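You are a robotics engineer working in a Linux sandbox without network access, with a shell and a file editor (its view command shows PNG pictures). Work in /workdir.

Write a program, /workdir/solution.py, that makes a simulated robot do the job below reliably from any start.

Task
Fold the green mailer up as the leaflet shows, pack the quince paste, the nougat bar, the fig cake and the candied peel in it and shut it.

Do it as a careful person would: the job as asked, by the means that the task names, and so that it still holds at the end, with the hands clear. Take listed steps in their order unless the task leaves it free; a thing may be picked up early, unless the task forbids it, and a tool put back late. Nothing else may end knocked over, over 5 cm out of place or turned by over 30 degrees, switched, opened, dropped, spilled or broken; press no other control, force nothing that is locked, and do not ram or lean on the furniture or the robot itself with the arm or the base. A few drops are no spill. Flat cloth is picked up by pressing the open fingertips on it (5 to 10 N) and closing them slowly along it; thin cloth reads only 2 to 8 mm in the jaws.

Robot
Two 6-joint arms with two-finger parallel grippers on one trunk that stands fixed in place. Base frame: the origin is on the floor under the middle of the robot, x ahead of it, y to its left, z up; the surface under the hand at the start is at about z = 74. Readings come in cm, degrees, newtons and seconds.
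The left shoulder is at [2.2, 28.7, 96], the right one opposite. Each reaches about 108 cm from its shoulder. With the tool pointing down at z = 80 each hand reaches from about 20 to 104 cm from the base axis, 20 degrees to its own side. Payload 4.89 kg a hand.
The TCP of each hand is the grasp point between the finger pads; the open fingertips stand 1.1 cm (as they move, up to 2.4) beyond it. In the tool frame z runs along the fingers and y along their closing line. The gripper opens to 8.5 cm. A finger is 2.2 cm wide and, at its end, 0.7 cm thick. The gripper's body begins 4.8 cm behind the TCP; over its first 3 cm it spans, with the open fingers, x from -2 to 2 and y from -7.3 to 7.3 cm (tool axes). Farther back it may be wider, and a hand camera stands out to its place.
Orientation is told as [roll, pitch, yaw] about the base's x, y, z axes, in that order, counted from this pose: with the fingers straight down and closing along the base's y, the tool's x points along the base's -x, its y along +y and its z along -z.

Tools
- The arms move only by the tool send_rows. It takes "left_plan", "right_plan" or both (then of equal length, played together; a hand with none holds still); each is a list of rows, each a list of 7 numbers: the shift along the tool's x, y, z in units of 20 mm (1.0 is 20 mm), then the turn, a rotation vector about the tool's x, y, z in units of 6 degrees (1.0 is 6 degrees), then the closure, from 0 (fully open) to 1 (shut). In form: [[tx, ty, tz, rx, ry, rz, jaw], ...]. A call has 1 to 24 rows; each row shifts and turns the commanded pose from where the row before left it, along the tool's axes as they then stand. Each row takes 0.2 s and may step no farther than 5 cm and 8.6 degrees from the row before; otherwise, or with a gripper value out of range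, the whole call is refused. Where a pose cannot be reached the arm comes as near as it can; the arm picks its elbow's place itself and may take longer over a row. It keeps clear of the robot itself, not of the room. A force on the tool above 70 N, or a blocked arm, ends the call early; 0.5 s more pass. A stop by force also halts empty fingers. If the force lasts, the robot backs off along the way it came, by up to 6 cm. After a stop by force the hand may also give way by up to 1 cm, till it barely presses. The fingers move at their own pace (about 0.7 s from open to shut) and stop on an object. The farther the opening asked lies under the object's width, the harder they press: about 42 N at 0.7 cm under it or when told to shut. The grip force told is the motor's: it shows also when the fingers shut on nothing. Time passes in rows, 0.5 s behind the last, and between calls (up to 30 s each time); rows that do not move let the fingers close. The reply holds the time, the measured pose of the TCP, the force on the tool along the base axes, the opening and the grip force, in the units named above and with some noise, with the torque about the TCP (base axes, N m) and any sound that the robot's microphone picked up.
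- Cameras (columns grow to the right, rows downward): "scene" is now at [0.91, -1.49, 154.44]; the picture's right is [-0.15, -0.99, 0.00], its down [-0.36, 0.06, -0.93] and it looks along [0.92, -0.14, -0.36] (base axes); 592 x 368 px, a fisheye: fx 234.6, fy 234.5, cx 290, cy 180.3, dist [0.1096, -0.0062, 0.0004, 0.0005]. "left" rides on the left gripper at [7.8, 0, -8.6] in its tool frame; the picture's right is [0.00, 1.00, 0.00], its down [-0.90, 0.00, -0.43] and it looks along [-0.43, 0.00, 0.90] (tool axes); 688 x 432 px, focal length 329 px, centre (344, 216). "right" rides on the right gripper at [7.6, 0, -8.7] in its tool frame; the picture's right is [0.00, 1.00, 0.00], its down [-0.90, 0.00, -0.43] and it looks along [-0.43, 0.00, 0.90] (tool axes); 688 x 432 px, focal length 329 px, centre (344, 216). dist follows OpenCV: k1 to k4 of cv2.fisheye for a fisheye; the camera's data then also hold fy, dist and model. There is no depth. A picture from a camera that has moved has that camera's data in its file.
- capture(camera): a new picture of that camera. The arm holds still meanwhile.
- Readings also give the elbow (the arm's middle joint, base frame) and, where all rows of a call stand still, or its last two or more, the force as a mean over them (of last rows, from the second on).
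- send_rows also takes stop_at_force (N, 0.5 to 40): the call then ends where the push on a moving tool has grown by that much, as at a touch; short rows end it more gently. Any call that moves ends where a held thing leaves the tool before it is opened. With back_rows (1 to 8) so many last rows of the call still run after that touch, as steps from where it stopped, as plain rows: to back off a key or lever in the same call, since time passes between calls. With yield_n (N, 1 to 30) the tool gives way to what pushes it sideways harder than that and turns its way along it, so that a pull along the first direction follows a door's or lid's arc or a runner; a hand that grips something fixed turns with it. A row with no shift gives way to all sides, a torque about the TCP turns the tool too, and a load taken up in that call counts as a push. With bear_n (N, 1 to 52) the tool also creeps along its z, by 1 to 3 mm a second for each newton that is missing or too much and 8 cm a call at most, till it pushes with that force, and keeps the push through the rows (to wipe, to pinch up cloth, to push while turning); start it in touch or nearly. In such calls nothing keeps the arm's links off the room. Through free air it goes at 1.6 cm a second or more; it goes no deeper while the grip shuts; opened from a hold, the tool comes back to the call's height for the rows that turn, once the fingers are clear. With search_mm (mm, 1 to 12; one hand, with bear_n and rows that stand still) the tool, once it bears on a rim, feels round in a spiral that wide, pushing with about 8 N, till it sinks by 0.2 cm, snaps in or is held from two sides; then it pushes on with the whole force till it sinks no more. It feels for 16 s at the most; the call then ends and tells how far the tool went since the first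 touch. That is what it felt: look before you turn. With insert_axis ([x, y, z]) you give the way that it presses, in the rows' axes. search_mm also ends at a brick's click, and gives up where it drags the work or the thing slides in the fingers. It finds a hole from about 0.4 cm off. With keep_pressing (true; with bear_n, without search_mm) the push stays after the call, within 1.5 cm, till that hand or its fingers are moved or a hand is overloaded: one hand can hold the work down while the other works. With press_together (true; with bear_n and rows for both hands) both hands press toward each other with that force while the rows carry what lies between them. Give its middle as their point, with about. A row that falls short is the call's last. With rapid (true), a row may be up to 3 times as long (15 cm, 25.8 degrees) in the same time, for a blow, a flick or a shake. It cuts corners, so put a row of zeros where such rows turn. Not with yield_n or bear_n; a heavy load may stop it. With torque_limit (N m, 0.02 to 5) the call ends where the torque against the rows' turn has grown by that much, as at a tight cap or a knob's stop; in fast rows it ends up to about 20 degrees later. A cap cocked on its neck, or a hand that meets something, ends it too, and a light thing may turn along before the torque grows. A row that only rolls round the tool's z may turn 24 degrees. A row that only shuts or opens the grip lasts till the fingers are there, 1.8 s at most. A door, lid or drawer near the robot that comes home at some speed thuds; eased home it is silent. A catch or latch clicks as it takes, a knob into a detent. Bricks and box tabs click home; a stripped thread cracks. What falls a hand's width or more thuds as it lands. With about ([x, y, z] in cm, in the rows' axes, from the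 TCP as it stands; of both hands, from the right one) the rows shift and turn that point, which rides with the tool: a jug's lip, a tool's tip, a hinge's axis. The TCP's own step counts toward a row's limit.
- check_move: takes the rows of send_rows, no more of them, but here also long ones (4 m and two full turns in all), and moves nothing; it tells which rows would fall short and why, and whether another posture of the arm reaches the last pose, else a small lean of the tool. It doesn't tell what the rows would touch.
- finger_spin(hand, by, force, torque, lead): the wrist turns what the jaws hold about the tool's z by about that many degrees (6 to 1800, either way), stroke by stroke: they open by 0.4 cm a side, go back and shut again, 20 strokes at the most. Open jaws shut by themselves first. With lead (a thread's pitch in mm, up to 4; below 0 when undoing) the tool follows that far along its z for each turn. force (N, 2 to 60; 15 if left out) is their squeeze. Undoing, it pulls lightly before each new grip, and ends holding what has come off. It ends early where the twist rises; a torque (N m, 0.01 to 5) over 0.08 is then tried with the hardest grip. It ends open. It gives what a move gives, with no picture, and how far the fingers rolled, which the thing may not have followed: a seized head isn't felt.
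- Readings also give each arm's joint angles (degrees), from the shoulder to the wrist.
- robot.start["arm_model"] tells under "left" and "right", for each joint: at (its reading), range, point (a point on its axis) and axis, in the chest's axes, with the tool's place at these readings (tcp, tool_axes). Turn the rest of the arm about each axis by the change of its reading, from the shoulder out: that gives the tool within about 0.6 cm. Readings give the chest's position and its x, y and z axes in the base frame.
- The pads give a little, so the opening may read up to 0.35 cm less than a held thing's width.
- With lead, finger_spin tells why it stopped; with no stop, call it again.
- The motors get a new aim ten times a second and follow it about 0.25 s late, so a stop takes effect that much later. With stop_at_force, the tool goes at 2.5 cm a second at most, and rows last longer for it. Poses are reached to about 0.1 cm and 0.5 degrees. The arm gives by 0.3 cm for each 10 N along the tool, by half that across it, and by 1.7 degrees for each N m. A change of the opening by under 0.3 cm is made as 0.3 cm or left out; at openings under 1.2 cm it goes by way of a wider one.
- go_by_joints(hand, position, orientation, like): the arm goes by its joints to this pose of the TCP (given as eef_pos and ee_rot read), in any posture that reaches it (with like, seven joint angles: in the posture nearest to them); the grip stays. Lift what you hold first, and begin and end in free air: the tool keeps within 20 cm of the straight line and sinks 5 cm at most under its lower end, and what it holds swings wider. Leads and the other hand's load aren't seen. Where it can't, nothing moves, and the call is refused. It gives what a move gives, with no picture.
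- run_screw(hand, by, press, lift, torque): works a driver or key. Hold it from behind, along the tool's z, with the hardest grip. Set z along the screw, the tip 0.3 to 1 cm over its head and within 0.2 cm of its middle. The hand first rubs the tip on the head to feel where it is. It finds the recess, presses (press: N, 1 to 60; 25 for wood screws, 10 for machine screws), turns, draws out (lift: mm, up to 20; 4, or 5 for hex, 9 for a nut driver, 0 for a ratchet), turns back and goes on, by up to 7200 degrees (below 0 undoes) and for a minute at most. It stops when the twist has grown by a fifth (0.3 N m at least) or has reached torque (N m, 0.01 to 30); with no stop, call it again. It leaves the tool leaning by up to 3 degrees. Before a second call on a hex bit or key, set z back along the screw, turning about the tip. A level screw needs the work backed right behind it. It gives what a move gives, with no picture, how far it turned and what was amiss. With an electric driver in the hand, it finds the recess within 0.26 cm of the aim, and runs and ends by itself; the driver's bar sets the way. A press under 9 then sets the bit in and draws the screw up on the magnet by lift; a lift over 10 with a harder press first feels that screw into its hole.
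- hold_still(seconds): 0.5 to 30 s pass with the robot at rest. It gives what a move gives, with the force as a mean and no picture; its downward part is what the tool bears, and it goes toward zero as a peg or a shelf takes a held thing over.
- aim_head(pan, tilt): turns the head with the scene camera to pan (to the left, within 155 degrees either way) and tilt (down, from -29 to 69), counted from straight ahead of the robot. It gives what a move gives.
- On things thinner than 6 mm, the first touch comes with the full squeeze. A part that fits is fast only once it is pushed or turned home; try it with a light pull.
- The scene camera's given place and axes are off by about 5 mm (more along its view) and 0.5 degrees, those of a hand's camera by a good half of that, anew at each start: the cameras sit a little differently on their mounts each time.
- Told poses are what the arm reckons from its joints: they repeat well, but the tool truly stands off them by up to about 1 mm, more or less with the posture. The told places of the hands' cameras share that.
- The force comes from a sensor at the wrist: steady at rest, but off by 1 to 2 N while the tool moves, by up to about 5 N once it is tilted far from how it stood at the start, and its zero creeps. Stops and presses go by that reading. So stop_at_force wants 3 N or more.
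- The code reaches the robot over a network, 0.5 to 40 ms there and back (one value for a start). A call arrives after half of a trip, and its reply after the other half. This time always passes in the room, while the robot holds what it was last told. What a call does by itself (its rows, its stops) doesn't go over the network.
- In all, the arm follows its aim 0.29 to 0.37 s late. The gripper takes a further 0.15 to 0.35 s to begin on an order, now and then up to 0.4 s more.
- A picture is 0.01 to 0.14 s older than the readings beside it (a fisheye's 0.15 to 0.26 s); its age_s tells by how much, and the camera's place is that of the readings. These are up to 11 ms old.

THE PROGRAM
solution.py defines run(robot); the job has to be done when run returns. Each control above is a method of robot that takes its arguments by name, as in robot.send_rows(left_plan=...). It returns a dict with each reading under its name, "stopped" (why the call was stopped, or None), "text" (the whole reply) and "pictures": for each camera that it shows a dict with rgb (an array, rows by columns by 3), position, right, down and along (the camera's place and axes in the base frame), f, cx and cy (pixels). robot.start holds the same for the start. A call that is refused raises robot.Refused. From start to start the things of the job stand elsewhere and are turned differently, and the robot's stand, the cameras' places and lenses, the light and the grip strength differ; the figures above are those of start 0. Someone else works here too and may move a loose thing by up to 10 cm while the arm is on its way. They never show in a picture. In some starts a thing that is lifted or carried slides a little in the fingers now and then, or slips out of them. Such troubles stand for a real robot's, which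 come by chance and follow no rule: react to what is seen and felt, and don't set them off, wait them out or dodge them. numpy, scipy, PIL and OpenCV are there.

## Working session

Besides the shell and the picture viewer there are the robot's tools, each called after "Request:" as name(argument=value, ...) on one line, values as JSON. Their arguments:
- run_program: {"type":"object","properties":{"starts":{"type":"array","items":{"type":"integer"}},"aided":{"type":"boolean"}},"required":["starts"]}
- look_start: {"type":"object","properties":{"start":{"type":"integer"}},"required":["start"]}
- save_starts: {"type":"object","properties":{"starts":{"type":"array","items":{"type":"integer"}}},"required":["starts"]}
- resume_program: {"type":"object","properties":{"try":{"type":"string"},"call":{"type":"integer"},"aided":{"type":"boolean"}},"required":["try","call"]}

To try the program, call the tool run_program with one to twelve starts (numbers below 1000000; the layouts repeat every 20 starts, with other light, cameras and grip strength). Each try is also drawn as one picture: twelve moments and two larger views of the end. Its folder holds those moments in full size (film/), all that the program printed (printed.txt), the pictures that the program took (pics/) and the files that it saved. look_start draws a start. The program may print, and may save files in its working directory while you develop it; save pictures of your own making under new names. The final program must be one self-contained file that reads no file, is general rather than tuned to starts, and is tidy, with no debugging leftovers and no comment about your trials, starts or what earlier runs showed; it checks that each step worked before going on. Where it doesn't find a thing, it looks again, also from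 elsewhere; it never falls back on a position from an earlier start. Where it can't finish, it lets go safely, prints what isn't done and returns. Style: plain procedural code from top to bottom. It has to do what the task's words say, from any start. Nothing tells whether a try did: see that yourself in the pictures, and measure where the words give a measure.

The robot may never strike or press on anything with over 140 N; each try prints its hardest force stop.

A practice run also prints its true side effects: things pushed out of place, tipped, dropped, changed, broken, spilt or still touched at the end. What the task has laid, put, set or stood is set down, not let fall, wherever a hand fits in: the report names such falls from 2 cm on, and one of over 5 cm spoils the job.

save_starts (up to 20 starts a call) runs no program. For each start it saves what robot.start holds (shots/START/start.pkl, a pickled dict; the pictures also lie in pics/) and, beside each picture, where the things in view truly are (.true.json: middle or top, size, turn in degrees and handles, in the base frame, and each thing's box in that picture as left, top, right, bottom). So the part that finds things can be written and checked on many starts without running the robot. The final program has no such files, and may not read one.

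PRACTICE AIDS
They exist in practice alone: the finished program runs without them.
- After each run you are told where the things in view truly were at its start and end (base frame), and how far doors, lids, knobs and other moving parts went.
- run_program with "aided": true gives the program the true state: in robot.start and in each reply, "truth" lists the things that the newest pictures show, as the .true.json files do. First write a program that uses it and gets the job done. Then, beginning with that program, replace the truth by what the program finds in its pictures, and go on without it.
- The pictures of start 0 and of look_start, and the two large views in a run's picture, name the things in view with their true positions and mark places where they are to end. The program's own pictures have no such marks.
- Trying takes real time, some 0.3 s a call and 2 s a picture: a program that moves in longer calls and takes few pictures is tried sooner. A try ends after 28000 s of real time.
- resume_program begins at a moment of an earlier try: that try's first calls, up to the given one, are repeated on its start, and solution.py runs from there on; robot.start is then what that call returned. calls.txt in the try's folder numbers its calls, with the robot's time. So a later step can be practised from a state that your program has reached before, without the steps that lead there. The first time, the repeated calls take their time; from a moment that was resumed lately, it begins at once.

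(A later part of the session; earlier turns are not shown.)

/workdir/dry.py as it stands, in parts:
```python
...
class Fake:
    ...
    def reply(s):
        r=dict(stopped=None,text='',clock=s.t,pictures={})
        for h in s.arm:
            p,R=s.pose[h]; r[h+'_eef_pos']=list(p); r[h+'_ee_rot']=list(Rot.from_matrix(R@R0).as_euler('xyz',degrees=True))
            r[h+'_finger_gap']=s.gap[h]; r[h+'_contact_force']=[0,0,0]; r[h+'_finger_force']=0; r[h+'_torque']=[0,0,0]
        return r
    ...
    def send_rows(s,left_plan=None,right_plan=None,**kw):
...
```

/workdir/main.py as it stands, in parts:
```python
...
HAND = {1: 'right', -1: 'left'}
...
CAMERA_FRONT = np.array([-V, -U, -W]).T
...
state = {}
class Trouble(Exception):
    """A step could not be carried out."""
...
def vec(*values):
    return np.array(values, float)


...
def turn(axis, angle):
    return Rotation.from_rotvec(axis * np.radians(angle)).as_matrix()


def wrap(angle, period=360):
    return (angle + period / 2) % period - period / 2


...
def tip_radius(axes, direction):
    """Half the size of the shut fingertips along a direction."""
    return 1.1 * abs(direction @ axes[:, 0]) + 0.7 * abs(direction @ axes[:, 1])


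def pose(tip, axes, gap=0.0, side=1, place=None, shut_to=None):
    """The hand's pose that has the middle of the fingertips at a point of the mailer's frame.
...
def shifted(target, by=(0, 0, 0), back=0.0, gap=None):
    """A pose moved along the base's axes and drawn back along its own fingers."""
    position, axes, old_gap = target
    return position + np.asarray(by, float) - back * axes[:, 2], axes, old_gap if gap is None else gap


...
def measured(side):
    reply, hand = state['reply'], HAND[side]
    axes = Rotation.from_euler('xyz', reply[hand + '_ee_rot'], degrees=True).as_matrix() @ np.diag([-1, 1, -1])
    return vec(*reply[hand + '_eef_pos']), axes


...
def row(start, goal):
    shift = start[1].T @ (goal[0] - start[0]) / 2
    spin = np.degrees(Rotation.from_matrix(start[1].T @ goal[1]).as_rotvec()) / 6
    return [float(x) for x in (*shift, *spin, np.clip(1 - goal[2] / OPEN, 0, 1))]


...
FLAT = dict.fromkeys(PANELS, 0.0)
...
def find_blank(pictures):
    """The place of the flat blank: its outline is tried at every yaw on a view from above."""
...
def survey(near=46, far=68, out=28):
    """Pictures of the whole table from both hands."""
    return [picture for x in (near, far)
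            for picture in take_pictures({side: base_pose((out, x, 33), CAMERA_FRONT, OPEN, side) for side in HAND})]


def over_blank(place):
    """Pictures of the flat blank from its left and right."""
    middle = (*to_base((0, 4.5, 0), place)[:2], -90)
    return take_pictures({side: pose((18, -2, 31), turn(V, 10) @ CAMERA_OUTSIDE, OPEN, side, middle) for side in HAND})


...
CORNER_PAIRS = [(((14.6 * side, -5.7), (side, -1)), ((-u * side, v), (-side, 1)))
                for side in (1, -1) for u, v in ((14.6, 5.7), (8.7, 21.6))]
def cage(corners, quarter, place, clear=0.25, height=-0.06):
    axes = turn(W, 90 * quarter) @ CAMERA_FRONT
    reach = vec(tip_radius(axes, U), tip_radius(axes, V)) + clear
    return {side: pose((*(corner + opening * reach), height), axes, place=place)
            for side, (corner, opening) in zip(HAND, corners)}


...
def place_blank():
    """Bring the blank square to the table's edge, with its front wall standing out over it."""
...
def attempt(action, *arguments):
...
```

Request:
run_program(starts=[604,418])

```text
start 604: the program ran to its end; ended at 111 s after 71 calls; force stops 0; side effects: none; picture: runs/093_start604/film.png
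truly, at the start (base frame, cm): green mailer middle [54.4, -8.0, 74.1], turned -87.0 degrees; quince paste middle [74.0, 30.1, 74.9], turned -173.0 degrees; green mailer inside top [54.8, -8.0, 74.3], turned -87.0 degrees; nougat bar middle [69.8, 16.0, 74.8], turned 44.0 degrees; fig cake middle [83.1, -26.7, 74.9], turned 17.0 degrees; candied peel middle [55.7, -36.5, 74.8], turned 34.0 degrees; green mailer left inner wall middle [53.4, 11.1, 74.1], turned to 0.0 degrees (shut 90.0, open 0.0); green mailer left wall top middle [53.5, 7.9, 74.1], turned to 0.0 degrees (shut 90.0, open 0.0); green mailer right inner wall middle [55.4, -27.2, 74.1], turned to 0.0 degrees (shut 90.0, open 0.0); green mailer left outer wall middle [53.7, 4.7, 74.1], turned to -0.0 degrees (shut 90.0, open 0.0); green mailer right wall top middle [55.2, -24.0, 74.1], turned to 0.0 degrees (shut 90.0, open 0.0); green mailer left front ear middle [45.3, 3.5, 74.1], turned to -0.0 degrees (shut 90.0, open 0.0); green mailer left back ear middle [62.1, 4.4, 74.1], turned to 0.0 degrees (shut 90.0, open 0.0); green mailer right back ear middle [63.4, -19.5, 74.1], turned to 0.0 degrees (shut 90.0, open 0.0); green mailer right outer wall middle [55.1, -20.8, 74.1], turned to -0.0 degrees (shut 90.0, open 0.0); green mailer right lid wing middle [72.0, -17.9, 74.1], turned to 0.0 degrees (shut 90.0, open 0.0)
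truly, at the end (base frame, cm): green mailer middle [46.0, 0.0, 74.2], turned -88.0 degrees; quince paste middle [76.8, 38.0, 74.9], turned -172.0 degrees; green mailer inside top [46.4, 0.0, 74.3], turned -88.0 degrees; nougat bar middle [64.9, 37.8, 74.8], turned 45.0 degrees; fig cake middle [76.7, -38.0, 74.9], turned 18.0 degrees; candied peel middle [55.7, -36.5, 74.8], turned 34.0 degrees; green mailer right inner wall middle [46.6, -19.2, 74.2], turned to -0.0 degrees (shut 90.0, open 0.0); green mailer right wall top middle [46.5, -16.0, 74.2], turned to -0.0 degrees (shut 90.0, open 0.0); green mailer left inner wall middle [45.4, 19.1, 74.2], turned to 0.0 degrees (shut 90.0, open 0.0); green mailer left wall top middle [45.5, 16.0, 74.2], turned to 0.1 degrees (shut 90.0, open 0.0); green mailer right outer wall middle [46.4, -12.8, 74.2], turned to 0.0 degrees (shut 90.0, open 0.0); green mailer left outer wall middle [45.6, 12.7, 74.2], turned to -0.0 degrees (shut 90.0, open 0.0); green mailer left back ear middle [54.0, 12.2, 74.2], turned to 0.3 degrees (shut 90.0, open 0.0); green mailer right back ear middle [54.8, -11.7, 74.2], turned to 0.0 degrees (shut 90.0, open 0.0); green mailer right front ear middle [37.9, -12.3, 74.2], turned to 0.0 degrees (shut 90.0, open 0.0); green mailer left front ear middle [37.2, 11.7, 74.1], turned to 0.0 degrees (shut 90.0, open 0.0)
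truly, parts that move: green mailer left inner wall turns from 90 (shut) to 0 (open) degrees: 0 at the start, 0 to 0 on the way, 0 at the end; green mailer left wall top turns from 90 (shut) to 0 (open) degrees: 0 at the start, 0 to 0.1 on the way, 0.1 at the end; green mailer right inner wall turns from 90 (shut) to 0 (open) degrees: 0 at the start, 0 to 0 on the way, -0 at the end; green mailer left outer wall turns from 90 (shut) to 0 (open) degrees: -0 at the start, -0 to -0 on the way, -0 at the end; green mailer right wall top turns from 90 (shut) to 0 (open) degrees: 0 at the start, 0 to 0 on the way, -0 at the end; green mailer left front ear turns from 90 (shut) to 0 (open) degrees: -0 at the start, -0 to -0 on the way, 0 at the end; green mailer left back ear turns from 90 (shut) to 0 (open) degrees: 0 at the start, 0 to 0.3 on the way, 0.3 at the end; green mailer right back ear turns from 90 (shut) to 0 (open) degrees: 0 at the start, 0 to 0 on the way, 0 at the end
slide [ 54.3  -8.  -86.7] edge 37.8 (((14.6, -5.7), (1, -1)), ((-14.6, 5.7), (-1, 1))) 0
  t 92.2 ('r', [47.32, -24.94, 77.61], [0.0, -0.2, 0.2], [0.05, -0.01, 0.01], 0.0) ('l', [61.36, 8.96, 77.66], [0.1, -0.4, 0.9], [0.04, 0.02, 0.0], 0.0) None
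  t 94.3 ('r', [47.35, -24.97, 76.39], [-0.1, -0.4, 2.5], [0.05, 0.01, 0.01], 0.0) ('l', [61.37, 8.98, 76.43], [0.4, 0.5, 0.7], [-0.08, 0.08, -0.01], 0.0) None
  t 95.3 ('r', [48.25, -24.01, 76.38], [-0.7, -2.0, 3.4], [-0.02, -0.02, 0.01], 0.0) ('l', [60.45, 7.98, 76.41], [0.7, -0.1, 0.1], [0.0, 0.1, 0.01], 0.0) None
  t 101.4 ('r', [38.32, -15.63, 76.38], [1.7, -2.4, 2.8], [0.11, 0.02, -0.01], 0.0) ('l', [52.35, 15.56, 76.43], [0.4, -0.2, 0.3], [0.08, 0.06, 0.01], 0.0) None
  t 103.7 ('r', [37.56, -16.27, 94.35], [0.0, -0.4, 0.2], [0.07, -0.03, -0.02], 0.0) ('l', [52.99, 16.15, 94.37], [0.1, 0.4, -0.2], [-0.05, 0.01, 0.01], 0.0) None
Not done: fold the mailer, pack it, shut it (dev stop).

start 418: the program ran to its end; ended at 134 s after 73 calls; force stops 0; side effects: none; picture: runs/093_start418/film.png
truly, at the start (base frame, cm): green mailer middle [61.4, -8.2, 74.1], turned 180.0 degrees; quince paste middle [49.1, 22.9, 74.9], turned 37.0 degrees; green mailer inside top [61.4, -8.6, 74.3], turned 180.0 degrees; nougat bar middle [58.2, 40.0, 74.8], turned 167.0 degrees; fig cake middle [50.8, -47.0, 74.9], turned 58.0 degrees; candied peel middle [43.0, -31.4, 74.8], turned 87.0 degrees; green mailer tuck flap middle [61.4, -33.2, 74.1], turned to -0.0 degrees (shut 90.0, open 0.0); green mailer lid middle [61.4, -25.2, 74.1], turned to -0.0 degrees (shut 90.0, open 0.0); green mailer right lid wing middle [50.5, -25.2, 74.1], turned to 0.0 degrees (shut 90.0, open 0.0); green mailer back wall middle [61.4, -16.8, 74.1], turned to -0.0 degrees (shut 90.0, open 0.0); green mailer left lid wing middle [72.2, -25.2, 74.1], turned to 0.0 degrees (shut 90.0, open 0.0); green mailer right back ear middle [49.4, -16.6, 74.1], turned to 0.0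 degrees (shut 90.0, open 0.0); green mailer right front ear middle [49.4, 0.2, 74.1], turned to -0.0 degrees (shut 90.0, open 0.0); green mailer front wall middle [61.4, 0.3, 74.1], turned to 0.0 degrees (shut 90.0, open 0.0); green mailer left back ear middle [73.4, -16.6, 74.1], turned to 0.0 degrees (shut 90.0, open 0.0); green mailer right outer wall middle [48.6, -8.2, 74.1], turned to -0.0 degrees (shut 90.0, open 0.0)
truly, at the end (base frame, cm): green mailer middle [46.2, 0.0, 74.2], turned -92.0 degrees; quince paste middle [46.9, 38.1, 74.9], turned 37.0 degrees; green mailer inside top [46.6, 0.0, 74.3], turned -92.0 degrees; nougat bar middle [58.2, 40.0, 74.8], turned 167.0 degrees; fig cake middle [50.8, -47.0, 74.9], turned 58.0 degrees; candied peel middle [59.1, -37.8, 74.8], turned 84.0 degrees; green mailer left inner wall middle [46.9, 19.1, 74.2], turned to 0.0 degrees (shut 90.0, open 0.0); green mailer right inner wall middle [45.5, -19.2, 74.2], turned to 0.0 degrees (shut 90.0, open 0.0); green mailer left wall top middle [46.8, 16.0, 74.2], turned to 0.0 degrees (shut 90.0, open 0.0); green mailer right wall top middle [45.6, -16.0, 74.2], turned to 0.0 degrees (shut 90.0, open 0.0); green mailer left outer wall middle [46.6, 12.7, 74.2], turned to 0.0 degrees (shut 90.0, open 0.0); green mailer right outer wall middle [45.7, -12.7, 74.2], turned to -0.0 degrees (shut 90.0, open 0.0); green mailer right back ear middle [54.2, -12.3, 74.2], turned to 0.1 degrees (shut 90.0, open 0.0); green mailer left back ear middle [55.0, 11.7, 74.2], turned to 0.0 degrees (shut 90.0, open 0.0); green mailer left front ear middle [38.2, 12.3, 74.2], turned to 0.0 degrees (shut 90.0, open 0.0); green mailer right front ear middle [37.4, -11.7, 74.2], turned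 to 0.0 degrees (shut 90.0, open 0.0)
truly, parts that move: green mailer tuck flap turns from 90 (shut) to 0 (open) degrees: -0 at the start, -0.2 to 0.1 on the way, 0.1 at the end; green mailer lid turns from 90 (shut) to 0 (open) degrees: -0 at the start, -0 to -0 on the way, 0 at the end; green mailer right lid wing turns from 90 (shut) to 0 (open) degrees: 0 at the start, -0.1 to 0 on the way, 0 at the end; green mailer back wall turns from 90 (shut) to 0 (open) degrees: -0 at the start, -0 to -0 on the way, 0 at the end; green mailer left lid wing turns from 90 (shut) to 0 (open) degrees: 0 at the start, 0 to 0 on the way, 0 at the end; green mailer right back ear turns from 90 (shut) to 0 (open) degrees: 0 at the start, 0 to 0.1 on the way, 0.1 at the end; green mailer right front ear turns from 90 (shut) to 0 (open) degrees: -0 at the start, -0 to -0 on the way, 0 at the end; green mailer front wall turns from 90 (shut) to 0 (open) degrees: 0 at the start, 0 to 0 on the way, -0 at the end
slide [  61.5   -8.2 -180.3] edge 38.0 (((8.7, 21.6), (1, 1)), ((-14.6, -5.7), (-1, -1))) 1
  t 75.7 ('r', [50.25, -31.72, 77.62], [-0.4, 1.4, -0.6], [-0.2, -0.09, 0.02], 0.0) ('l', [78.42, -0.67, 77.6], [0.2, 0.0, 0.0], [-0.01, 0.04, 0.01], 0.0) None
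  t 77.8 ('r', [50.27, -31.72, 76.38], [-0.8, 0.9, -0.7], [-0.14, -0.1, 0.02], 0.0) ('l', [78.41, -0.65, 76.44], [0.1, -0.4, 1.7], [0.05, 0.07, 0.0], 0.0) None
  t 78.9 ('r', [51.21, -30.77, 76.39], [-0.9, -0.6, 0.7], [-0.06, -0.06, -0.01], 0.0) ('l', [77.41, -1.58, 76.42], [1.1, 1.6, 2.0], [-0.06, 0.08, -0.01], 0.0) None
  t 86.8 ('r', [52.08, -19.84, 76.38], [-2.7, 1.1, 2.5], [-0.09, -0.08, 0.0], 0.0) ('l', [70.98, 14.51, 76.43], [0.7, -1.2, 2.4], [-0.06, 0.02, 0.01], 0.0) None
  t 89.1 ('r', [55.14, -20.47, 76.38], [0.2, 0.7, 0.1], [-0.11, -0.11, -0.01], 0.0) ('l', [68.54, 16.35, 76.42], [-0.2, 0.4, 0.7], [0.02, 0.08, -0.01], 0.0) stopped in row 7 (right hand): the force on the tool changed by as much as was asked; the commanded pose now lies on the row's line, as far along as the tool got
Backing off: the fingertips caught while sliding the flat mailer
slide [  56.4    4.5 -158.9] edge 38.0 (((14.6, 5.7), (1, 1)), ((-14.6, -5.7), (-1, -1))) 0
  t 105.2 ('r', [43.86, -8.81, 81.01], [-0.4, 1.4, -1.0], [-0.21, -0.09, 0.02], 0.0) ('l', [68.87, 17.85, 81.01], [-0.1, -0.5, 0.0], [0.07, -0.02, 0.02], 0.0) None
  t 106.3 ('r', [43.84, -8.82, 77.66], [0.0, 0.8, -0.8], [-0.14, 0.0, 0.0], 0.0) ('l', [68.83, 17.84, 77.59], [0.2, -0.1, 0.2], [0.02, 0.03, 0.01], 0.0) None
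  t 108.7 ('r', [43.8, -8.96, 76.38], [-0.5, 0.1, -0.1], [-0.05, -0.01, 0.02], 0.0) ('l', [68.88, 17.92, 76.44], [-0.3, 0.1, 1.9], [0.01, 0.0, 0.01], 0.0) None
  t 109.8 ('r', [44.37, -7.78, 76.36], [-1.1, -0.8, 2.1], [-0.13, 0.01, -0.01], 0.0) ('l', [68.38, 16.72, 76.43], [-0.2, 1.7, 2.7], [0.13, -0.03, 0.0], 0.0) None
  t 117.4 ('r', [55.21, -15.48, 76.35], [-2.0, 0.7, 2.1], [-0.09, -0.01, 0.01], 0.0) ('l', [52.36, 18.55, 76.41], [2.2, 0.9, 3.4], [0.06, -0.03, 0.0], 0.0) None
  t 124.2 ('r', [52.58, -15.61, 76.37], [2.7, 0.3, 2.6], [-0.08, -0.08, -0.02], 0.0) ('l', [38.51, 15.63, 76.41], [2.0, 0.7, 2.8], [0.04, 0.02, -0.01], 0.0) None
  t 126.5 ('r', [53.14, -16.22, 94.36], [0.7, 0.6, -1.2], [-0.07, 0.1, 0.01], 0.0) ('l', [37.8, 16.34, 94.35], [0.1, 0.0, -0.4], [0.02, 0.03, -0.01], 0.0) None
Not done: fold the mailer, pack it, shut it (dev stop).
```

```bash
cd /workdir && cp main.py dev_b.py && cat >> dev_b.py <<'EOF'


def show(reply):
    print('  t', reply['clock'], *[(h[0], np.round(reply[h + '_eef_pos'], 2).tolist(), np.round(reply[h + '_ee_rot'], 1).tolist(), np.round(reply[h + '_contact_force'], 1).tolist(), np.round(reply[h + '_torque'], 2).tolist()) for h in HAND.values()], reply['stopped'])


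def run(robot):
    state.update(robot=robot, reply=robot.start, clicks=0, folds=dict(FLAT), sweets={}, side={},
                 carrying=[], fallen=set(), mount={side: np.zeros(6) for side in HAND})
    state['aim'] = {side: (*measured(side), 0.0) for side in HAND}
    show(robot.start)
    for k in range(5):
        a = state['aim']
        b = {s: shifted(a[s], vec(0.18, 0.195, 0) * s) for s in HAND}
        r = robot.send_rows(**{HAND[s] + '_plan': [row(a[s], b[s])] for s in HAND})
        state['aim'] = b
        show(r)
EOF
cp dev_b.py solution.py
```

```text
(no output)
```

Request:
resume_program(try="092_start604", call=62)

```text
start 604: the program ran to its end; ended at 97 s after 5 calls; force stops 0; side effects: none; picture: runs/094_start604/film.png
truly, at the start (base frame, cm): green mailer middle [54.4, -8.0, 74.1], turned -87.0 degrees; quince paste middle [74.0, 30.1, 74.9], turned -173.0 degrees; green mailer inside top [54.8, -8.0, 74.3], turned -87.0 degrees; nougat bar middle [69.8, 16.0, 74.8], turned 44.0 degrees; fig cake middle [83.1, -26.7, 74.9], turned 17.0 degrees; candied peel middle [55.7, -36.5, 74.8], turned 34.0 degrees; green mailer left inner wall middle [53.4, 11.1, 74.1], turned to 0.0 degrees (shut 90.0, open 0.0); green mailer left wall top middle [53.5, 7.9, 74.1], turned to 0.0 degrees (shut 90.0, open 0.0); green mailer right inner wall middle [55.4, -27.2, 74.1], turned to 0.0 degrees (shut 90.0, open 0.0); green mailer left outer wall middle [53.7, 4.7, 74.1], turned to -0.0 degrees (shut 90.0, open 0.0); green mailer right wall top middle [55.2, -24.0, 74.1], turned to 0.0 degrees (shut 90.0, open 0.0); green mailer left front ear middle [45.3, 3.5, 74.1], turned to -0.0 degrees (shut 90.0, open 0.0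); green mailer left back ear middle [62.1, 4.4, 74.1], turned to 0.0 degrees (shut 90.0, open 0.0); green mailer right back ear middle [63.4, -19.5, 74.1], turned to 0.0 degrees (shut 90.0, open 0.0); green mailer right outer wall middle [55.1, -20.8, 74.1], turned to -0.0 degrees (shut 90.0, open 0.0); green mailer right lid wing middle [72.0, -17.9, 74.1], turned to 0.0 degrees (shut 90.0, open 0.0)
truly, at the end (base frame, cm): green mailer middle [54.4, -8.0, 74.1], turned -87.0 degrees; quince paste middle [76.9, 38.1, 74.9], turned -173.0 degrees; green mailer inside top [54.8, -8.0, 74.3], turned -87.0 degrees; nougat bar middle [65.0, 37.9, 74.8], turned 44.0 degrees; fig cake middle [76.8, -38.0, 74.9], turned 18.0 degrees; candied peel middle [55.7, -36.5, 74.8], turned 34.0 degrees; green mailer left back ear middle [62.1, 4.4, 74.1], turned to 0.0 degrees (shut 90.0, open 0.0); green mailer right front ear middle [46.6, -20.4, 74.1], turned to -0.0 degrees (shut 90.0, open 0.0); green mailer left wall top middle [53.5, 7.9, 74.1], turned to 0.0 degrees (shut 90.0, open 0.0); green mailer right wall top middle [55.2, -24.0, 74.1], turned to 0.0 degrees (shut 90.0, open 0.0); green mailer left outer wall middle [53.7, 4.7, 74.1], turned to -0.0 degrees (shut 90.0, open 0.0); green mailer right outer wall middle [55.1, -20.8, 74.1], turned to -0.0 degrees (shut 90.0, open 0.0); green mailer left inner wall middle [53.4, 11.1, 74.1], turned to 0.0 degrees (shut 90.0, open 0.0); green mailer right inner wall middle [55.4, -27.2, 74.1], turned to 0.0 degrees (shut 90.0, open 0.0); green mailer left lid wing middle [70.8, 3.7, 74.1], turned to 0.0 degrees (shut 90.0, open 0.0); green mailer back wall middle [62.9, -7.6, 74.1], turned to -0.0 degrees (shut 90.0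, open 0.0)
truly, parts that move: green mailer left inner wall turns from 90 (shut) to 0 (open) degrees: 0 at the start, 0 to 0 on the way, 0 at the end; green mailer left wall top turns from 90 (shut) to 0 (open) degrees: 0 at the start, 0 to 0 on the way, 0 at the end; green mailer right inner wall turns from 90 (shut) to 0 (open) degrees: 0 at the start, 0 to 0 on the way, 0 at the end; green mailer left outer wall turns from 90 (shut) to 0 (open) degrees: -0 at the start, -0 to -0 on the way, -0 at the end; green mailer right wall top turns from 90 (shut) to 0 (open) degrees: 0 at the start, 0 to 0 on the way, 0 at the end; green mailer left front ear turns from 90 (shut) to 0 (open) degrees: -0 at the start, -0 to -0 on the way, -0 at the end; green mailer left back ear turns from 90 (shut) to 0 (open) degrees: 0 at the start, 0 to 0 on the way, 0 at the end; green mailer right back ear turns from 90 (shut) to 0 (open) degrees: 0 at the start, 0 to 0 on the way, 0 at the end
  t 93.0 ('r', [47.29, -25.06, 76.38], [-0.1, 0.0, 3.6], [0.3, -0.6, 1.7], [0.08, 0.0, 0.01]) ('l', [61.32, 8.91, 76.41], [-0.2, 0.0, 3.2], [0.2, -0.3, 1.8], [0.04, 0.03, 0.0]) None
  t 93.9 ('r', [47.45, -24.83, 76.4], [-0.2, 0.1, 3.6], [-1.1, -2.2, 2.9], [0.12, -0.06, -0.01]) ('l', [61.21, 8.73, 76.39], [-0.1, -0.1, 3.2], [0.7, 1.9, 3.5], [-0.06, 0.04, -0.01]) None
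  t 94.7 ('r', [47.63, -24.63, 76.35], [-0.2, 0.1, 3.6], [-2.0, -1.6, 4.0], [0.03, -0.06, -0.01]) ('l', [61.03, 8.57, 76.42], [-0.1, -0.1, 3.2], [1.3, 1.4, 3.6], [0.0, 0.09, -0.03]) None
  t 95.6 ('r', [47.81, -24.45, 76.38], [-0.2, 0.1, 3.6], [-1.3, -1.6, 4.0], [0.06, -0.03, -0.02]) ('l', [60.87, 8.4, 76.4], [-0.1, -0.1, 3.2], [2.2, 0.6, 3.7], [0.04, 0.15, -0.01]) None
  t 96.4 ('r', [47.98, -24.25, 76.39], [-0.2, 0.1, 3.6], [-2.2, -1.4, 3.4], [0.02, -0.07, 0.0]) ('l', [60.63, 8.17, 76.41], [-0.1, -0.1, 3.1], [1.6, 1.3, 3.2], [0.04, 0.08, -0.02]) None
  t 97.3 ('r', [48.17, -24.1, 76.37], [-0.2, 0.1, 3.6], [-2.3, -2.2, 3.9], [0.12, -0.04, 0.0]) ('l', [60.48, 7.98, 76.4], [-0.1, -0.1, 3.1], [2.0, 1.3, 3.1], [-0.05, 0.08, -0.01]) None
```

Request:
resume_program(try="092_start604", call=63)

```text
start 604: the program ran to its end; ended at 98 s after 5 calls; force stops 1, the hardest at 70 N; side effects: gift box right front ear is still touched; gift box left back ear is still touched; gift box right side is still touched; gift box left side is still touched; picture: runs/095_start604/film.png
truly, at the start (base frame, cm): green mailer middle [54.4, -8.0, 74.1], turned -87.0 degrees; quince paste middle [74.0, 30.1, 74.9], turned -173.0 degrees; green mailer inside top [54.8, -8.0, 74.3], turned -87.0 degrees; nougat bar middle [69.8, 16.0, 74.8], turned 44.0 degrees; fig cake middle [83.1, -26.7, 74.9], turned 17.0 degrees; candied peel middle [55.7, -36.5, 74.8], turned 34.0 degrees; green mailer left inner wall middle [53.4, 11.1, 74.1], turned to 0.0 degrees (shut 90.0, open 0.0); green mailer left wall top middle [53.5, 7.9, 74.1], turned to 0.0 degrees (shut 90.0, open 0.0); green mailer right inner wall middle [55.4, -27.2, 74.1], turned to 0.0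 degrees (shut 90.0, open 0.0); green mailer left outer wall middle [53.7, 4.7, 74.1], turned to -0.0 degrees (shut 90.0, open 0.0); green mailer right wall top middle [55.2, -24.0, 74.1], turned to 0.0 degrees (shut 90.0, open 0.0); green mailer left front ear middle [45.3, 3.5, 74.1], turned to -0.0 degrees (shut 90.0, open 0.0); green mailer left back ear middle [62.1, 4.4, 74.1], turned to 0.0 degrees (shut 90.0, open 0.0); green mailer right back ear middle [63.4, -19.5, 74.1], turned to 0.0 degrees (shut 90.0, open 0.0); green mailer right outer wall middle [55.1, -20.8, 74.1], turned to -0.0 degrees (shut 90.0, open 0.0); green mailer right lid wing middle [72.0, -17.9, 74.1], turned to 0.0 degrees (shut 90.0, open 0.0)
truly, at the end (base frame, cm): green mailer middle [54.3, -8.0, 74.2], turned -86.0 degrees; quince paste middle [76.9, 38.1, 74.9], turned -173.0 degrees; green mailer inside top [54.7, -8.0, 74.3], turned -86.0 degrees; nougat bar middle [65.0, 37.9, 74.8], turned 44.0 degrees; candied peel middle [55.7, -36.5, 74.8], turned 34.0 degrees; green mailer right front ear middle [46.9, -20.6, 74.1], turned to -0.0 degrees (shut 90.0, open 0.0); green mailer left back ear middle [61.8, 4.6, 74.2], turned to 0.2 degrees (shut 90.0, open 0.0); green mailer right wall top middle [55.6, -23.9, 74.2], turned to 0.0 degrees (shut 90.0, open 0.0); green mailer left wall top middle [53.1, 7.9, 74.2], turned to 0.0 degrees (shut 90.0, open 0.0); green mailer right outer wall middle [55.3, -20.7, 74.2], turned to 0.0 degrees (shut 90.0, open 0.0); green mailer left outer wall middle [53.3, 4.7, 74.2], turned to 0.0 degrees (shut 90.0, open 0.0); green mailer right inner wall middle [55.8, -27.1, 74.2], turned to -0.0 degrees (shut 90.0, open 0.0); green mailer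 left inner wall middle [52.8, 11.1, 74.2], turned to -0.0 degrees (shut 90.0, open 0.0); green mailer left lid wing middle [70.5, 4.1, 74.2], turned to 0.0 degrees (shut 90.0, open 0.0); green mailer front wall middle [45.8, -8.7, 74.2], turned to 0.0 degrees (shut 90.0, open 0.0); green mailer back wall middle [62.9, -7.3, 74.2], turned to -0.0 degrees (shut 90.0, open 0.0)
truly, parts that move: green mailer left inner wall turns from 90 (shut) to 0 (open) degrees: 0 at the start, 0 to 0 on the way, -0 at the end; green mailer left wall top turns from 90 (shut) to 0 (open) degrees: 0 at the start, 0 to 0 on the way, 0 at the end; green mailer right inner wall turns from 90 (shut) to 0 (open) degrees: 0 at the start, 0 to 0 on the way, -0 at the end; green mailer left outer wall turns from 90 (shut) to 0 (open) degrees: -0 at the start, -0 to -0 on the way, 0 at the end; green mailer right wall top turns from 90 (shut) to 0 (open) degrees: 0 at the start, 0 to 0 on the way, 0 at the end; green mailer left front ear turns from 90 (shut) to 0 (open) degrees: -0 at the start, -0 to -0 on the way, 0 at the end; green mailer left back ear turns from 90 (shut) to 0 (open) degrees: 0 at the start, 0 to 0.2 on the way, 0.2 at the end; green mailer right back ear turns from 90 (shut) to 0 (open) degrees: 0 at the start, 0 to 0 on the way, 0 at the end
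  t 94.2 ('r', [47.95, -24.3, 76.38], [-0.1, 0.1, 3.6], [-0.1, -0.3, 0.2], [0.07, -0.04, -0.01]) ('l', [60.76, 8.26, 76.42], [-0.2, 0.0, 3.2], [0.4, -0.1, 0.6], [0.01, 0.06, 0.0]) stopped in row 2 (right hand): the force on the tool passed its limit at 70 N (the readings are from after the stop); the commanded pose is now the measured one
  t 95.0 ('r', [48.17, -24.11, 76.41], [-0.2, 0.1, 3.6], [0.4, -0.3, 0.6], [0.05, 0.04, -0.01]) ('l', [60.54, 8.04, 76.39], [-0.2, 0.0, 3.2], [0.2, -0.2, 0.4], [0.01, 0.05, 0.01]) None
  t 95.9 ('r', [48.29, -23.91, 76.36], [-0.2, 0.0, 3.6], [0.0, -0.5, 0.4], [0.09, -0.03, -0.01]) ('l', [60.42, 7.85, 76.42], [-0.2, 0.0, 3.2], [0.4, -0.2, 0.3], [0.03, 0.07, 0.0]) None
  t 96.7 ('r', [48.5, -23.78, 76.4], [-0.2, 0.1, 3.6], [-0.8, -2.1, 0.5], [0.0, -0.03, 0.01]) ('l', [60.24, 7.72, 76.41], [-0.1, -0.1, 3.2], [2.2, 2.0, 0.4], [0.03, 0.2, 0.03]) None
  t 97.6 ('r', [48.57, -23.74, 76.41], [-0.5, 0.2, 3.6], [-3.0, -7.1, 0.7], [-0.1, 0.02, 0.03]) ('l', [60.17, 7.65, 76.42], [0.2, -0.2, 3.3], [3.7, 6.9, 0.2], [0.19, 0.07, 0.04]) None
  t 98.4 ('r', [48.64, -23.68, 76.38], [-0.8, 0.4, 3.6], [-4.3, -11.6, 1.7], [-0.17, 0.12, 0.05]) ('l', [60.01, 7.71, 76.42], [0.5, -0.4, 3.4], [5.4, 11.4, 0.2], [0.29, 0.03, 0.07]) None
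```

```bash
cd /workdir && cp main.py dev_c.py && cat >> dev_c.py <<'EOF'


_take = take_reply
LOG = []


def take_reply(reply):
    _take(reply)
    LOG.append([(round(reply[h + '_eef_pos'][2], 2), round(reply[h + '_contact_force'][2], 1)) for h in HAND.values()])


def fold_box():
    place_blank()
    sign = 1
    for height in (-0.15, 0.05, 0.1, 0.1, 0.15, 0.15, 0.2, 0.2, 0.25, 0.25):
        cage.__defaults__ = (0.25, height)
        goal = vec(state['edge'] + 12 + 3 * sign, 3 * sign, -90 + 25 * sign)
        sign = -sign
        LOG.clear()
        attempt(slide_blank, goal)
        log = list(LOG)
        expected = state['place']
        place = find_blank(over_blank(state['place']))
        place = find_blank(survey()) if place is None else place
        state['place'] = place
        off = place - expected
        print(height, 'off', np.round([off[0], off[1], wrap(off[2])], 1), log[-3], log[-2])
    raise Trouble('dev stop')
EOF
cp dev_c.py solution.py
```

```text
(no output)
```

Request:
run_program(starts=[604,611,613])

```text
start 604: the program ran to its end; ended at 343 s after 159 calls; force stops 1, the hardest at 70 N; side effects: none; picture: runs/096_start604/film.png
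truly, at the start (base frame, cm): green mailer middle [54.4, -8.0, 74.1], turned -87.0 degrees; quince paste middle [74.0, 30.1, 74.9], turned -173.0 degrees; green mailer inside top [54.8, -8.0, 74.3], turned -87.0 degrees; nougat bar middle [69.8, 16.0, 74.8], turned 44.0 degrees; fig cake middle [83.1, -26.7, 74.9], turned 17.0 degrees; candied peel middle [55.7, -36.5, 74.8], turned 34.0 degrees; green mailer left inner wall middle [53.4, 11.1, 74.1], turned to 0.0 degrees (shut 90.0, open 0.0); green mailer left wall top middle [53.5, 7.9, 74.1], turned to 0.0 degrees (shut 90.0, open 0.0); green mailer right inner wall middle [55.4, -27.2, 74.1], turned to 0.0 degrees (shut 90.0, open 0.0); green mailer left outer wall middle [53.7, 4.7, 74.1], turned to -0.0 degrees (shut 90.0, open 0.0); green mailer right wall top middle [55.2, -24.0, 74.1], turned to 0.0 degrees (shut 90.0, open 0.0); green mailer left front ear middle [45.3, 3.5, 74.1], turned to -0.0 degrees (shut 90.0, open 0.0); green mailer left back ear middle [62.1, 4.4, 74.1], turned to 0.0 degrees (shut 90.0, open 0.0); green mailer right back ear middle [63.4, -19.5, 74.1], turned to 0.0 degrees (shut 90.0, open 0.0); green mailer right outer wall middle [55.1, -20.8, 74.1], turned to -0.0 degrees (shut 90.0, open 0.0); green mailer right lid wing middle [72.0, -17.9, 74.1], turned to 0.0 degrees (shut 90.0, open 0.0)
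truly, at the end (base frame, cm): green mailer middle [47.7, -3.4, 74.2], turned -110.0 degrees; quince paste middle [76.9, 38.2, 74.9], turned -173.0 degrees; green mailer inside top [48.1, -3.6, 74.3], turned -110.0 degrees; nougat bar middle [64.9, 38.1, 74.8], turned 44.0 degrees; fig cake middle [76.7, -38.1, 74.9], turned 17.0 degrees; candied peel middle [55.7, -36.5, 74.8], turned 34.0 degrees; green mailer left wall top middle [53.2, 11.6, 74.2], turned to -0.0 degrees (shut 90.0, open 0.0); green mailer left inner wall middle [54.3, 14.6, 74.2], turned to 0.1 degrees (shut 90.0, open 0.0); green mailer left front ear middle [43.9, 10.7, 74.2], turned to -0.0 degrees (shut 90.0, open 0.0); green mailer left outer wall middle [52.1, 8.6, 74.2], turned to -0.0 degrees (shut 90.0, open 0.0); green mailer right back ear middle [51.5, -17.6, 74.2], turned to 0.1 degrees (shut 90.0, open 0.0); green mailer right inner wall middle [41.2, -21.4, 74.2], turned to 0.1 degrees (shut 90.0, open 0.0); green mailer right wall top middle [42.3, -18.5, 74.2], turned to -0.1 degrees (shut 90.0, open 0.0); green mailer right outer wall middle [43.4, -15.4, 74.2], turned to -0.0 degrees (shut 90.0, open 0.0); green mailer right lid wing middle [60.0, -19.4, 74.2], turned to 0.1 degrees (shut 90.0, open 0.0); green mailer left back ear middle [59.7, 4.9, 74.2], turned to 0.4 degrees (shut 90.0, open 0.0)
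truly, parts that move: green mailer left inner wall turns from 90 (shut) to 0 (open) degrees: 0 at the start, 0 to 0.2 on the way, 0.1 at the end; green mailer left wall top turns from 90 (shut) to 0 (open) degrees: 0 at the start, -0.1 to 0.1 on the way, -0 at the end; green mailer right inner wall turns from 90 (shut) to 0 (open) degrees: 0 at the start, 0 to 0.1 on the way, 0.1 at the end; green mailer left outer wall turns from 90 (shut) to 0 (open) degrees: -0 at the start, -0 to -0 on the way, -0 at the end; green mailer right wall top turns from 90 (shut) to 0 (open) degrees: 0 at the start, -0.1 to 0.1 on the way, -0.1 at the end; green mailer left front ear turns from 90 (shut) to 0 (open) degrees: -0 at the start, -0.2 to 0.1 on the way, -0 at the end; green mailer left back ear turns from 90 (shut) to 0 (open) degrees: 0 at the start, 0 to 0.5 on the way, 0.4 at the end; green mailer right back ear turns from 90 (shut) to 0 (open) degrees: 0 at the start, 0 to 0.2 on the way, 0.1 at the end
Backing off: stopped in row 2 (right hand): the force on the tool passed its limit at 70 N (the readings are from after the stop); the commanded pose is now the measured one
-0.15 off [-0.  0. -0.] [(76.42, 1.3), (76.44, 1.3)] [(83.37, -0.2), (83.36, -0.2)]
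0.05 off [ 0.3  0.6 -0.5] [(76.44, -0.4), (76.41, 1.8)] [(76.48, -0.3), (76.66, 6.7)]
0.1 off [ 1.  -1.9 -8.6] [(76.67, 7.0), (76.63, 5.2)] [(76.67, 5.3), (76.44, -0.6)]
0.1 off [ 1.1  1.6 -0.1] [(76.41, 0.2), (76.45, 0.5)] [(76.39, 0.1), (76.67, 5.4)]
0.15 off [ -1.2  -5.5 -21. ] [(76.67, 3.2), (76.62, 5.3)] [(76.67, 2.9), (76.43, 0.7)]
0.15 off [3.2 0.3 2.9] [(76.68, 3.2), (76.62, 0.4)] [(76.66, 3.4), (76.71, 3.0)]
0.2 off [ -1.6  -5.4 -45. ] [(76.69, 0.3), (76.67, 0.1)] [(76.7, -0.1), (76.64, 0.4)]
0.2 off [ 0.6  0.5 -1.1] [(76.64, 0.4), (76.62, 0.2)] [(76.61, -0.1), (76.7, 2.2)]
0.25 off [ -5.3  -6.5 -44.7] [(76.69, 0.1), (76.68, 2.9)] [(76.67, 0.4), (76.59, 0.1)]
0.25 off [ 0.8 -0.4  5.1] [(76.74, -0.3), (76.7, 0.1)] [(76.79, -0.2), (76.71, 0.3)]
Not done: fold the mailer, pack it, shut it (dev stop).

start 611: the program ran to its end; ended at 446 s after 205 calls; force stops 0; side effects: none; picture: runs/096_start611/film.png
truly, at the start (base frame, cm): green mailer middle [74.6, -6.3, 74.1], turned 96.0 degrees; quince paste middle [88.6, 13.7, 74.9], turned -25.0 degrees; green mailer inside top [74.2, -6.3, 74.3], turned 96.0 degrees; nougat bar middle [75.3, 23.7, 74.8], turned -43.0 degrees; fig cake middle [66.4, -48.5, 74.9], turned -54.0 degrees; candied peel middle [88.5, -32.6, 74.8], turned 165.0 degrees; green mailer right inner wall middle [72.6, 12.8, 74.1], turned to 0.0 degrees (shut 90.0, open 0.0); green mailer left inner wall middle [76.7, -25.3, 74.1], turned to 0.0 degrees (shut 90.0, open 0.0); green mailer right wall top middle [72.9, 9.6, 74.1], turned to 0.0 degrees (shut 90.0, open 0.0); green mailer right back ear middle [65.0, 4.7, 74.1], turned to 0.0 degrees (shut 90.0, open 0.0); green mailer left wall top middle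 [76.4, -22.2, 74.1], turned to 0.0 degrees (shut 90.0, open 0.0); green mailer left back ear middle [67.6, -19.1, 74.1], turned to 0.0 degrees (shut 90.0, open 0.0); green mailer right lid wing middle [56.5, 2.7, 74.1], turned to 0.0 degrees (shut 90.0, open 0.0); green mailer right outer wall middle [73.3, 6.4, 74.1], turned to -0.0 degrees (shut 90.0, open 0.0); green mailer left lid wing middle [58.9, -18.9, 74.1], turned to 0.0 degrees (shut 90.0, open 0.0); green mailer left outer wall middle [76.0, -19.0, 74.1], turned to -0.0 degrees (shut 90.0, open 0.0)
truly, at the end (base frame, cm): green mailer middle [58.1, -2.5, 74.2], turned -117.0 degrees; quince paste middle [77.8, 38.2, 74.9], turned -25.0 degrees; green mailer inside top [58.5, -2.7, 74.3], turned -117.0 degrees; nougat bar middle [66.0, 38.2, 74.8], turned -44.0 degrees; fig cake middle [66.4, -48.5, 74.9], turned -54.0 degrees; candied peel middle [78.2, -37.9, 74.8], turned 167.0 degrees; green mailer left front ear middle [56.2, 12.0, 74.2], turned to -0.0 degrees (shut 90.0, open 0.0); green mailer left wall top middle [65.5, 11.7, 74.2], turned to 0.0 degrees (shut 90.0, open 0.0); green mailer left outer wall middle [64.0, 8.8, 74.2], turned to 0.0 degrees (shut 90.0, open 0.0); green mailer right back ear middle [60.1, -17.0, 74.2], turned to 0.0 degrees (shut 90.0, open 0.0); green mailer left inner wall middle [67.0, 14.5, 74.2], turned to -0.0 degrees (shut 90.0, open 0.0); green mailer right lid wing middle [68.3, -19.9, 74.2], turned to 0.1 degrees (shut 90.0, open 0.0); green mailer right inner wall middle [49.3, -19.5, 74.2], turned to 0.1 degrees (shut 90.0, open 0.0); green mailer right wall top middle [50.8, -16.7, 74.2], turned to -0.0 degrees (shut 90.0, open 0.0); green mailer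 right outer wall middle [52.3, -13.8, 74.2], turned to 0.0 degrees (shut 90.0, open 0.0); green mailer left back ear middle [71.1, 4.3, 74.2], turned to 0.3 degrees (shut 90.0, open 0.0)
truly, parts that move: green mailer right inner wall turns from 90 (shut) to 0 (open) degrees: 0 at the start, 0 to 0.1 on the way, 0.1 at the end; green mailer left inner wall turns from 90 (shut) to 0 (open) degrees: 0 at the start, 0 to 0 on the way, -0 at the end; green mailer right wall top turns from 90 (shut) to 0 (open) degrees: 0 at the start, 0 to 0.1 on the way, -0 at the end; green mailer right back ear turns from 90 (shut) to 0 (open) degrees: 0 at the start, -0.1 to 0.1 on the way, 0 at the end; green mailer left wall top turns from 90 (shut) to 0 (open) degrees: 0 at the start, 0 to 0.1 on the way, 0 at the end; green mailer left back ear turns from 90 (shut) to 0 (open) degrees: 0 at the start, 0 to 0.9 on the way, 0.3 at the end; green mailer right lid wing turns from 90 (shut) to 0 (open) degrees: 0 at the start, 0 to 0.1 on the way, 0.1 at the end; green mailer right outer wall turns from 90 (shut) to 0 (open) degrees: -0 at the start, -0 to -0 on the way, 0 at the end
Backing off: stopped in row 8 (left hand): the held thing left the tool; the commanded pose is now the measured one
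Backing off: the fingertips caught while sliding the flat mailer
-0.15 off [ 2.  -0.1  1.2] [(76.36, 5.4), (76.4, 5.5)] [(83.24, -0.9), (83.21, 0.4)]
0.05 off [ 0.2 -0.1 -0.6] [(76.39, -0.4), (76.42, 3.9)] [(76.39, -0.3), (76.4, 3.6)]
0.1 off [  1.4  -4.3 -11.7] [(76.64, 4.6), (76.41, 2.7)] [(76.64, 2.9), (76.41, 4.3)]
0.1 off [ 0.4 -0.2 -0.4] [(76.52, -0.3), (76.41, 4.0)] [(76.46, -0.6), (76.38, 4.3)]
0.15 off [  0.3  -4.3 -31.4] [(76.66, 2.6), (76.38, 3.2)] [(76.68, -0.3), (76.4, 4.4)]
0.15 off [-0.3 -0.9  1. ] [(76.49, -0.6), (76.4, 3.4)] [(76.62, 4.6), (76.4, 4.2)]
0.2 off [  0.   -5.8 -35.8] [(76.65, 2.8), (76.47, 1.6)] [(76.67, -0.5), (76.51, 0.2)]
0.2 off [ 2.6 -0.9  0.2] [(76.64, 5.0), (76.65, 3.9)] [(76.64, 4.5), (76.64, 3.9)]
0.25 off [ -2.   -5.9 -49.3] [(76.67, -0.8), (76.66, 1.6)] [(76.69, -0.3), (76.71, 1.2)]
0.25 off [ 1.   0.4 -2.7] [(76.63, -0.7), (76.6, 1.3)] [(76.61, -0.4), (76.67, 4.3)]
Not done: fold the mailer, pack it, shut it (dev stop).

start 613: the program ran to its end; ended at 374 s after 169 calls; force stops 1, the hardest at 70 N; side effects: none; picture: runs/096_start613/film.png
truly, at the start (base frame, cm): green mailer middle [68.5, 16.2, 74.1], turned -58.0 degrees; quince paste middle [55.1, 39.9, 74.9], turned 74.0 degrees; green mailer inside top [68.8, 16.4, 74.3], turned -58.0 degrees; nougat bar middle [83.2, 48.9, 74.8], turned -63.0 degrees; fig cake middle [72.0, -30.1, 74.9], turned -157.0 degrees; candied peel middle [78.3, -14.8, 74.8], turned -150.0 degrees; green mailer left inner wall middle [58.4, 32.5, 74.1], turned to 0.0 degrees (shut 90.0, open 0.0); green mailer left wall top middle [60.1, 29.8, 74.1], turned to 0.0 degrees (shut 90.0, open 0.0); green mailer left front ear middle [55.0, 22.0, 74.1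], turned to -0.0 degrees (shut 90.0, open 0.0); green mailer left outer wall middle [61.8, 27.0, 74.1], turned to -0.0 degrees (shut 90.0, open 0.0); green mailer left back ear middle [69.3, 30.8, 74.1], turned to 0.0 degrees (shut 90.0, open 0.0); green mailer front wall middle [61.2, 11.7, 74.1], turned to 0.0 degrees (shut 90.0, open 0.0); green mailer right front ear middle [67.6, 1.6, 74.1], turned to -0.0 degrees (shut 90.0, open 0.0); green mailer back wall middle [75.8, 20.7, 74.1], turned to -0.0 degrees (shut 90.0, open 0.0); green mailer left lid wing middle [77.3, 34.4, 74.1], turned to 0.0 degrees (shut 90.0, open 0.0); green mailer right outer wall middle [75.2, 5.4, 74.1], turned to -0.0 degrees (shut 90.0, open 0.0)
truly, at the end (base frame, cm): green mailer middle [61.8, 0.5, 74.2], turned -100.0 degrees; quince paste middle [55.1, 39.9, 74.9], turned 74.0 degrees; green mailer inside top [62.2, 0.5, 74.3], turned -100.0 degrees; nougat bar middle [78.0, 50.0, 74.8], turned -64.0 degrees; fig cake middle [65.9, -38.0, 74.9], turned -157.0 degrees; candied peel middle [77.9, -42.0, 74.8], turned -150.0 degrees; green mailer left front ear middle [55.5, 13.8, 74.2], turned to 0.0 degrees (shut 90.0, open 0.0); green mailer left outer wall middle [64.0, 13.1, 74.2], turned to -0.0 degrees (shut 90.0, open 0.0); green mailer right inner wall middle [58.6, -18.4, 74.2], turned to 0.0 degrees (shut 90.0, open 0.0); green mailer left wall top middle [64.5, 16.3, 74.2], turned to 0.1 degrees (shut 90.0, open 0.0); green mailer right wall top middle [59.1, -15.2, 74.2], turned to -0.0 degrees (shut 90.0, open 0.0); green mailer left inner wall middle [65.1, 19.4, 74.2], turned to 0.1 degrees (shut 90.0, open 0.0); green mailer right outer wall middle [59.7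, -12.0, 74.2], turned to 0.0 degrees (shut 90.0, open 0.0); green mailer front wall middle [53.4, 2.0, 74.2], turned to 0.0 degrees (shut 90.0, open 0.0); green mailer left back ear middle [72.1, 10.9, 74.2], turned to 1.1 degrees (shut 90.0, open 0.0); green mailer right back ear middle [68.1, -12.7, 74.2], turned to 0.1 degrees (shut 90.0, open 0.0)
truly, parts that move: green mailer left inner wall turns from 90 (shut) to 0 (open) degrees: 0 at the start, 0 to 0.2 on the way, 0.1 at the end; green mailer left wall top turns from 90 (shut) to 0 (open) degrees: 0 at the start, 0 to 0.5 on the way, 0.1 at the end; green mailer left front ear turns from 90 (shut) to 0 (open) degrees: -0 at the start, -0.2 to -0 on the way, 0 at the end; green mailer left outer wall turns from 90 (shut) to 0 (open) degrees: -0 at the start, -0.1 to -0 on the way, -0 at the end; green mailer left back ear turns from 90 (shut) to 0 (open) degrees: 0 at the start, 0 to 1.3 on the way, 1.1 at the end; green mailer front wall turns from 90 (shut) to 0 (open) degrees: 0 at the start, -0.3 to 0.1 on the way, 0 at the end; green mailer right front ear turns from 90 (shut) to 0 (open) degrees: -0 at the start, -0.6 to 0.2 on the way, 0.2 at the end; green mailer back wall turns from 90 (shut) to 0 (open) degrees: -0 at the start, -0.1 to 0.1 on the way, 0 at the end
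Backing off: the fingertips caught while sliding the flat mailer
-0.15 off [ 0.3 -0.1  0.7] [(76.56, 4.6), (76.47, 0.9)] [(83.4, 0.0), (83.33, 0.1)]
0.05 off [1.  1.1 0. ] [(76.41, 0.4), (76.43, 0.3)] [(76.43, 0.1), (76.68, 7.5)]
0.1 off [ 0.7 -0.7 -6. ] [(76.71, 8.8), (76.67, 5.0)] [(76.71, 8.4), (76.42, 0.4)]
0.1 off [1.1 1.8 0.6] [(76.46, 0.0), (76.68, 6.4)] [(76.48, -0.4), (76.69, 6.2)]
0.15 off [  1.3  -1.  -10.9] [(76.7, 6.1), (76.69, 5.0)] [(76.71, 6.7), (76.55, 1.1)]
0.15 off [1.2 1.8 0.7] [(76.56, -0.4), (76.69, 7.4)] [(76.57, 0.1), (76.69, 6.2)]
0.2 off [  2.1  -1.4 -15.6] [(76.71, 6.4), (76.69, 2.1)] [(76.73, 5.9), (76.61, -0.2)]
0.2 off [1.1 2.9 2.7] [(76.63, -0.3), (76.71, 2.6)] [(76.62, -0.6), (76.71, 3.1)]
0.25 off [ -1.9  -1.9 -32. ] [(76.7, 3.0), (76.73, 0.4)] [(76.71, 3.0), (76.67, -0.3)]
0.25 off [ 4.9  3.5 15.2] [(76.72, -0.5), (76.67, 0.1)] [(76.78, -0.1), (76.71, 0.9)]
Not done: fold the mailer, pack it, shut it (dev stop).
```

```bash
cd /workdir && cp main.py solution.py && grep -rhoE "passed its limit[^(]*" runs/*/printed.txt | sort | uniq -c; grep -lE "passed its limit|fingertips caught" runs/*/printed.txt | tr '\n' ' '
```

```text
      8 passed its limit at 70 N 
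runs/045_start11/printed.txt runs/073_start304/printed.txt runs/081_start418/printed.txt runs/082_start418/printed.txt runs/084_start511/printed.txt runs/090_start518/printed.txt runs/092_start604/printed.txt runs/093_start418/printed.txt runs/095_start604/printed.txt runs/096_start604/printed.txt runs/096_start611/printed.txt runs/096_start613/printed.txt 
```

```bash
cd /workdir && cp main.py dev_d.py && cat >> dev_d.py <<'EOF'


_take = take_reply
LOG = []
TILT = [0, -0.06]


def take_reply(reply):
    _take(reply)
    LOG.append([(round(reply[h + '_eef_pos'][2], 2), round(reply[h + '_contact_force'][2], 1)) for h in HAND.values()])


def cage(corners, quarter, place, clear=0.25, height=None):
    height = TILT[1] if height is None else height
    upright = turn(W, 90 * quarter) @ CAMERA_FRONT
    reach = vec(tip_radius(upright, U), tip_radius(upright, V)) + clear
    hands = {}
    for side, (corner, opening) in zip(HAND, corners):
        axes = turn(vec(opening[1], -opening[0], 0), TILT[0]) @ upright
        hands[side] = pose((*(corner + opening * reach), height + 0.75 * tip_radius(axes, W)), axes, place=place)
    return hands


def fold_box():
    place_blank()
    sign = 1
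    for tilt, height in [(4, -0.15)] * 6 + [(4, -0.06)] * 4 + [(4, 0.02)] * 2:
        TILT[:] = tilt, height
        goal = vec(state['edge'] + 12 + 3 * sign, 3 * sign, -90 + 25 * sign)
        sign = -sign
        LOG.clear()
        attempt(slide_blank, goal)
        log = list(LOG)
        expected = state['place']
        place = find_blank(over_blank(state['place']))
        place = find_blank(survey()) if place is None else place
        state['place'] = place
        off = place - expected
        print(height, np.round([off[0], off[1], wrap(off[2])], 1), *log[-3], *log[-2])
    raise Trouble('dev stop')
EOF
python3 - <<'EOF'
import sys; sys.path.insert(0,'/workdir')
import dev_d as d, numpy as np
d.TILT[0]=4
h=d.cage(d.CORNER_PAIRS[0],0,(50,0,0))
for s in h: print(d.CORNER_PAIRS[0], h[s][0], h[s][1][:,2])
EOF
cp dev_d.py solution.py
```

```text
(((14.6, -5.7), (1, -1)), ((-14.6, 5.7), (-1, 1))) [65.38260351 -6.88260351 76.42407683] [ 0.06969981 -0.06969981 -0.99513008]
(((14.6, -5.7), (1, -1)), ((-14.6, 5.7), (-1, 1))) [34.61739649  6.88260351 76.42407683] [-0.06969981  0.06969981 -0.99513008]
```

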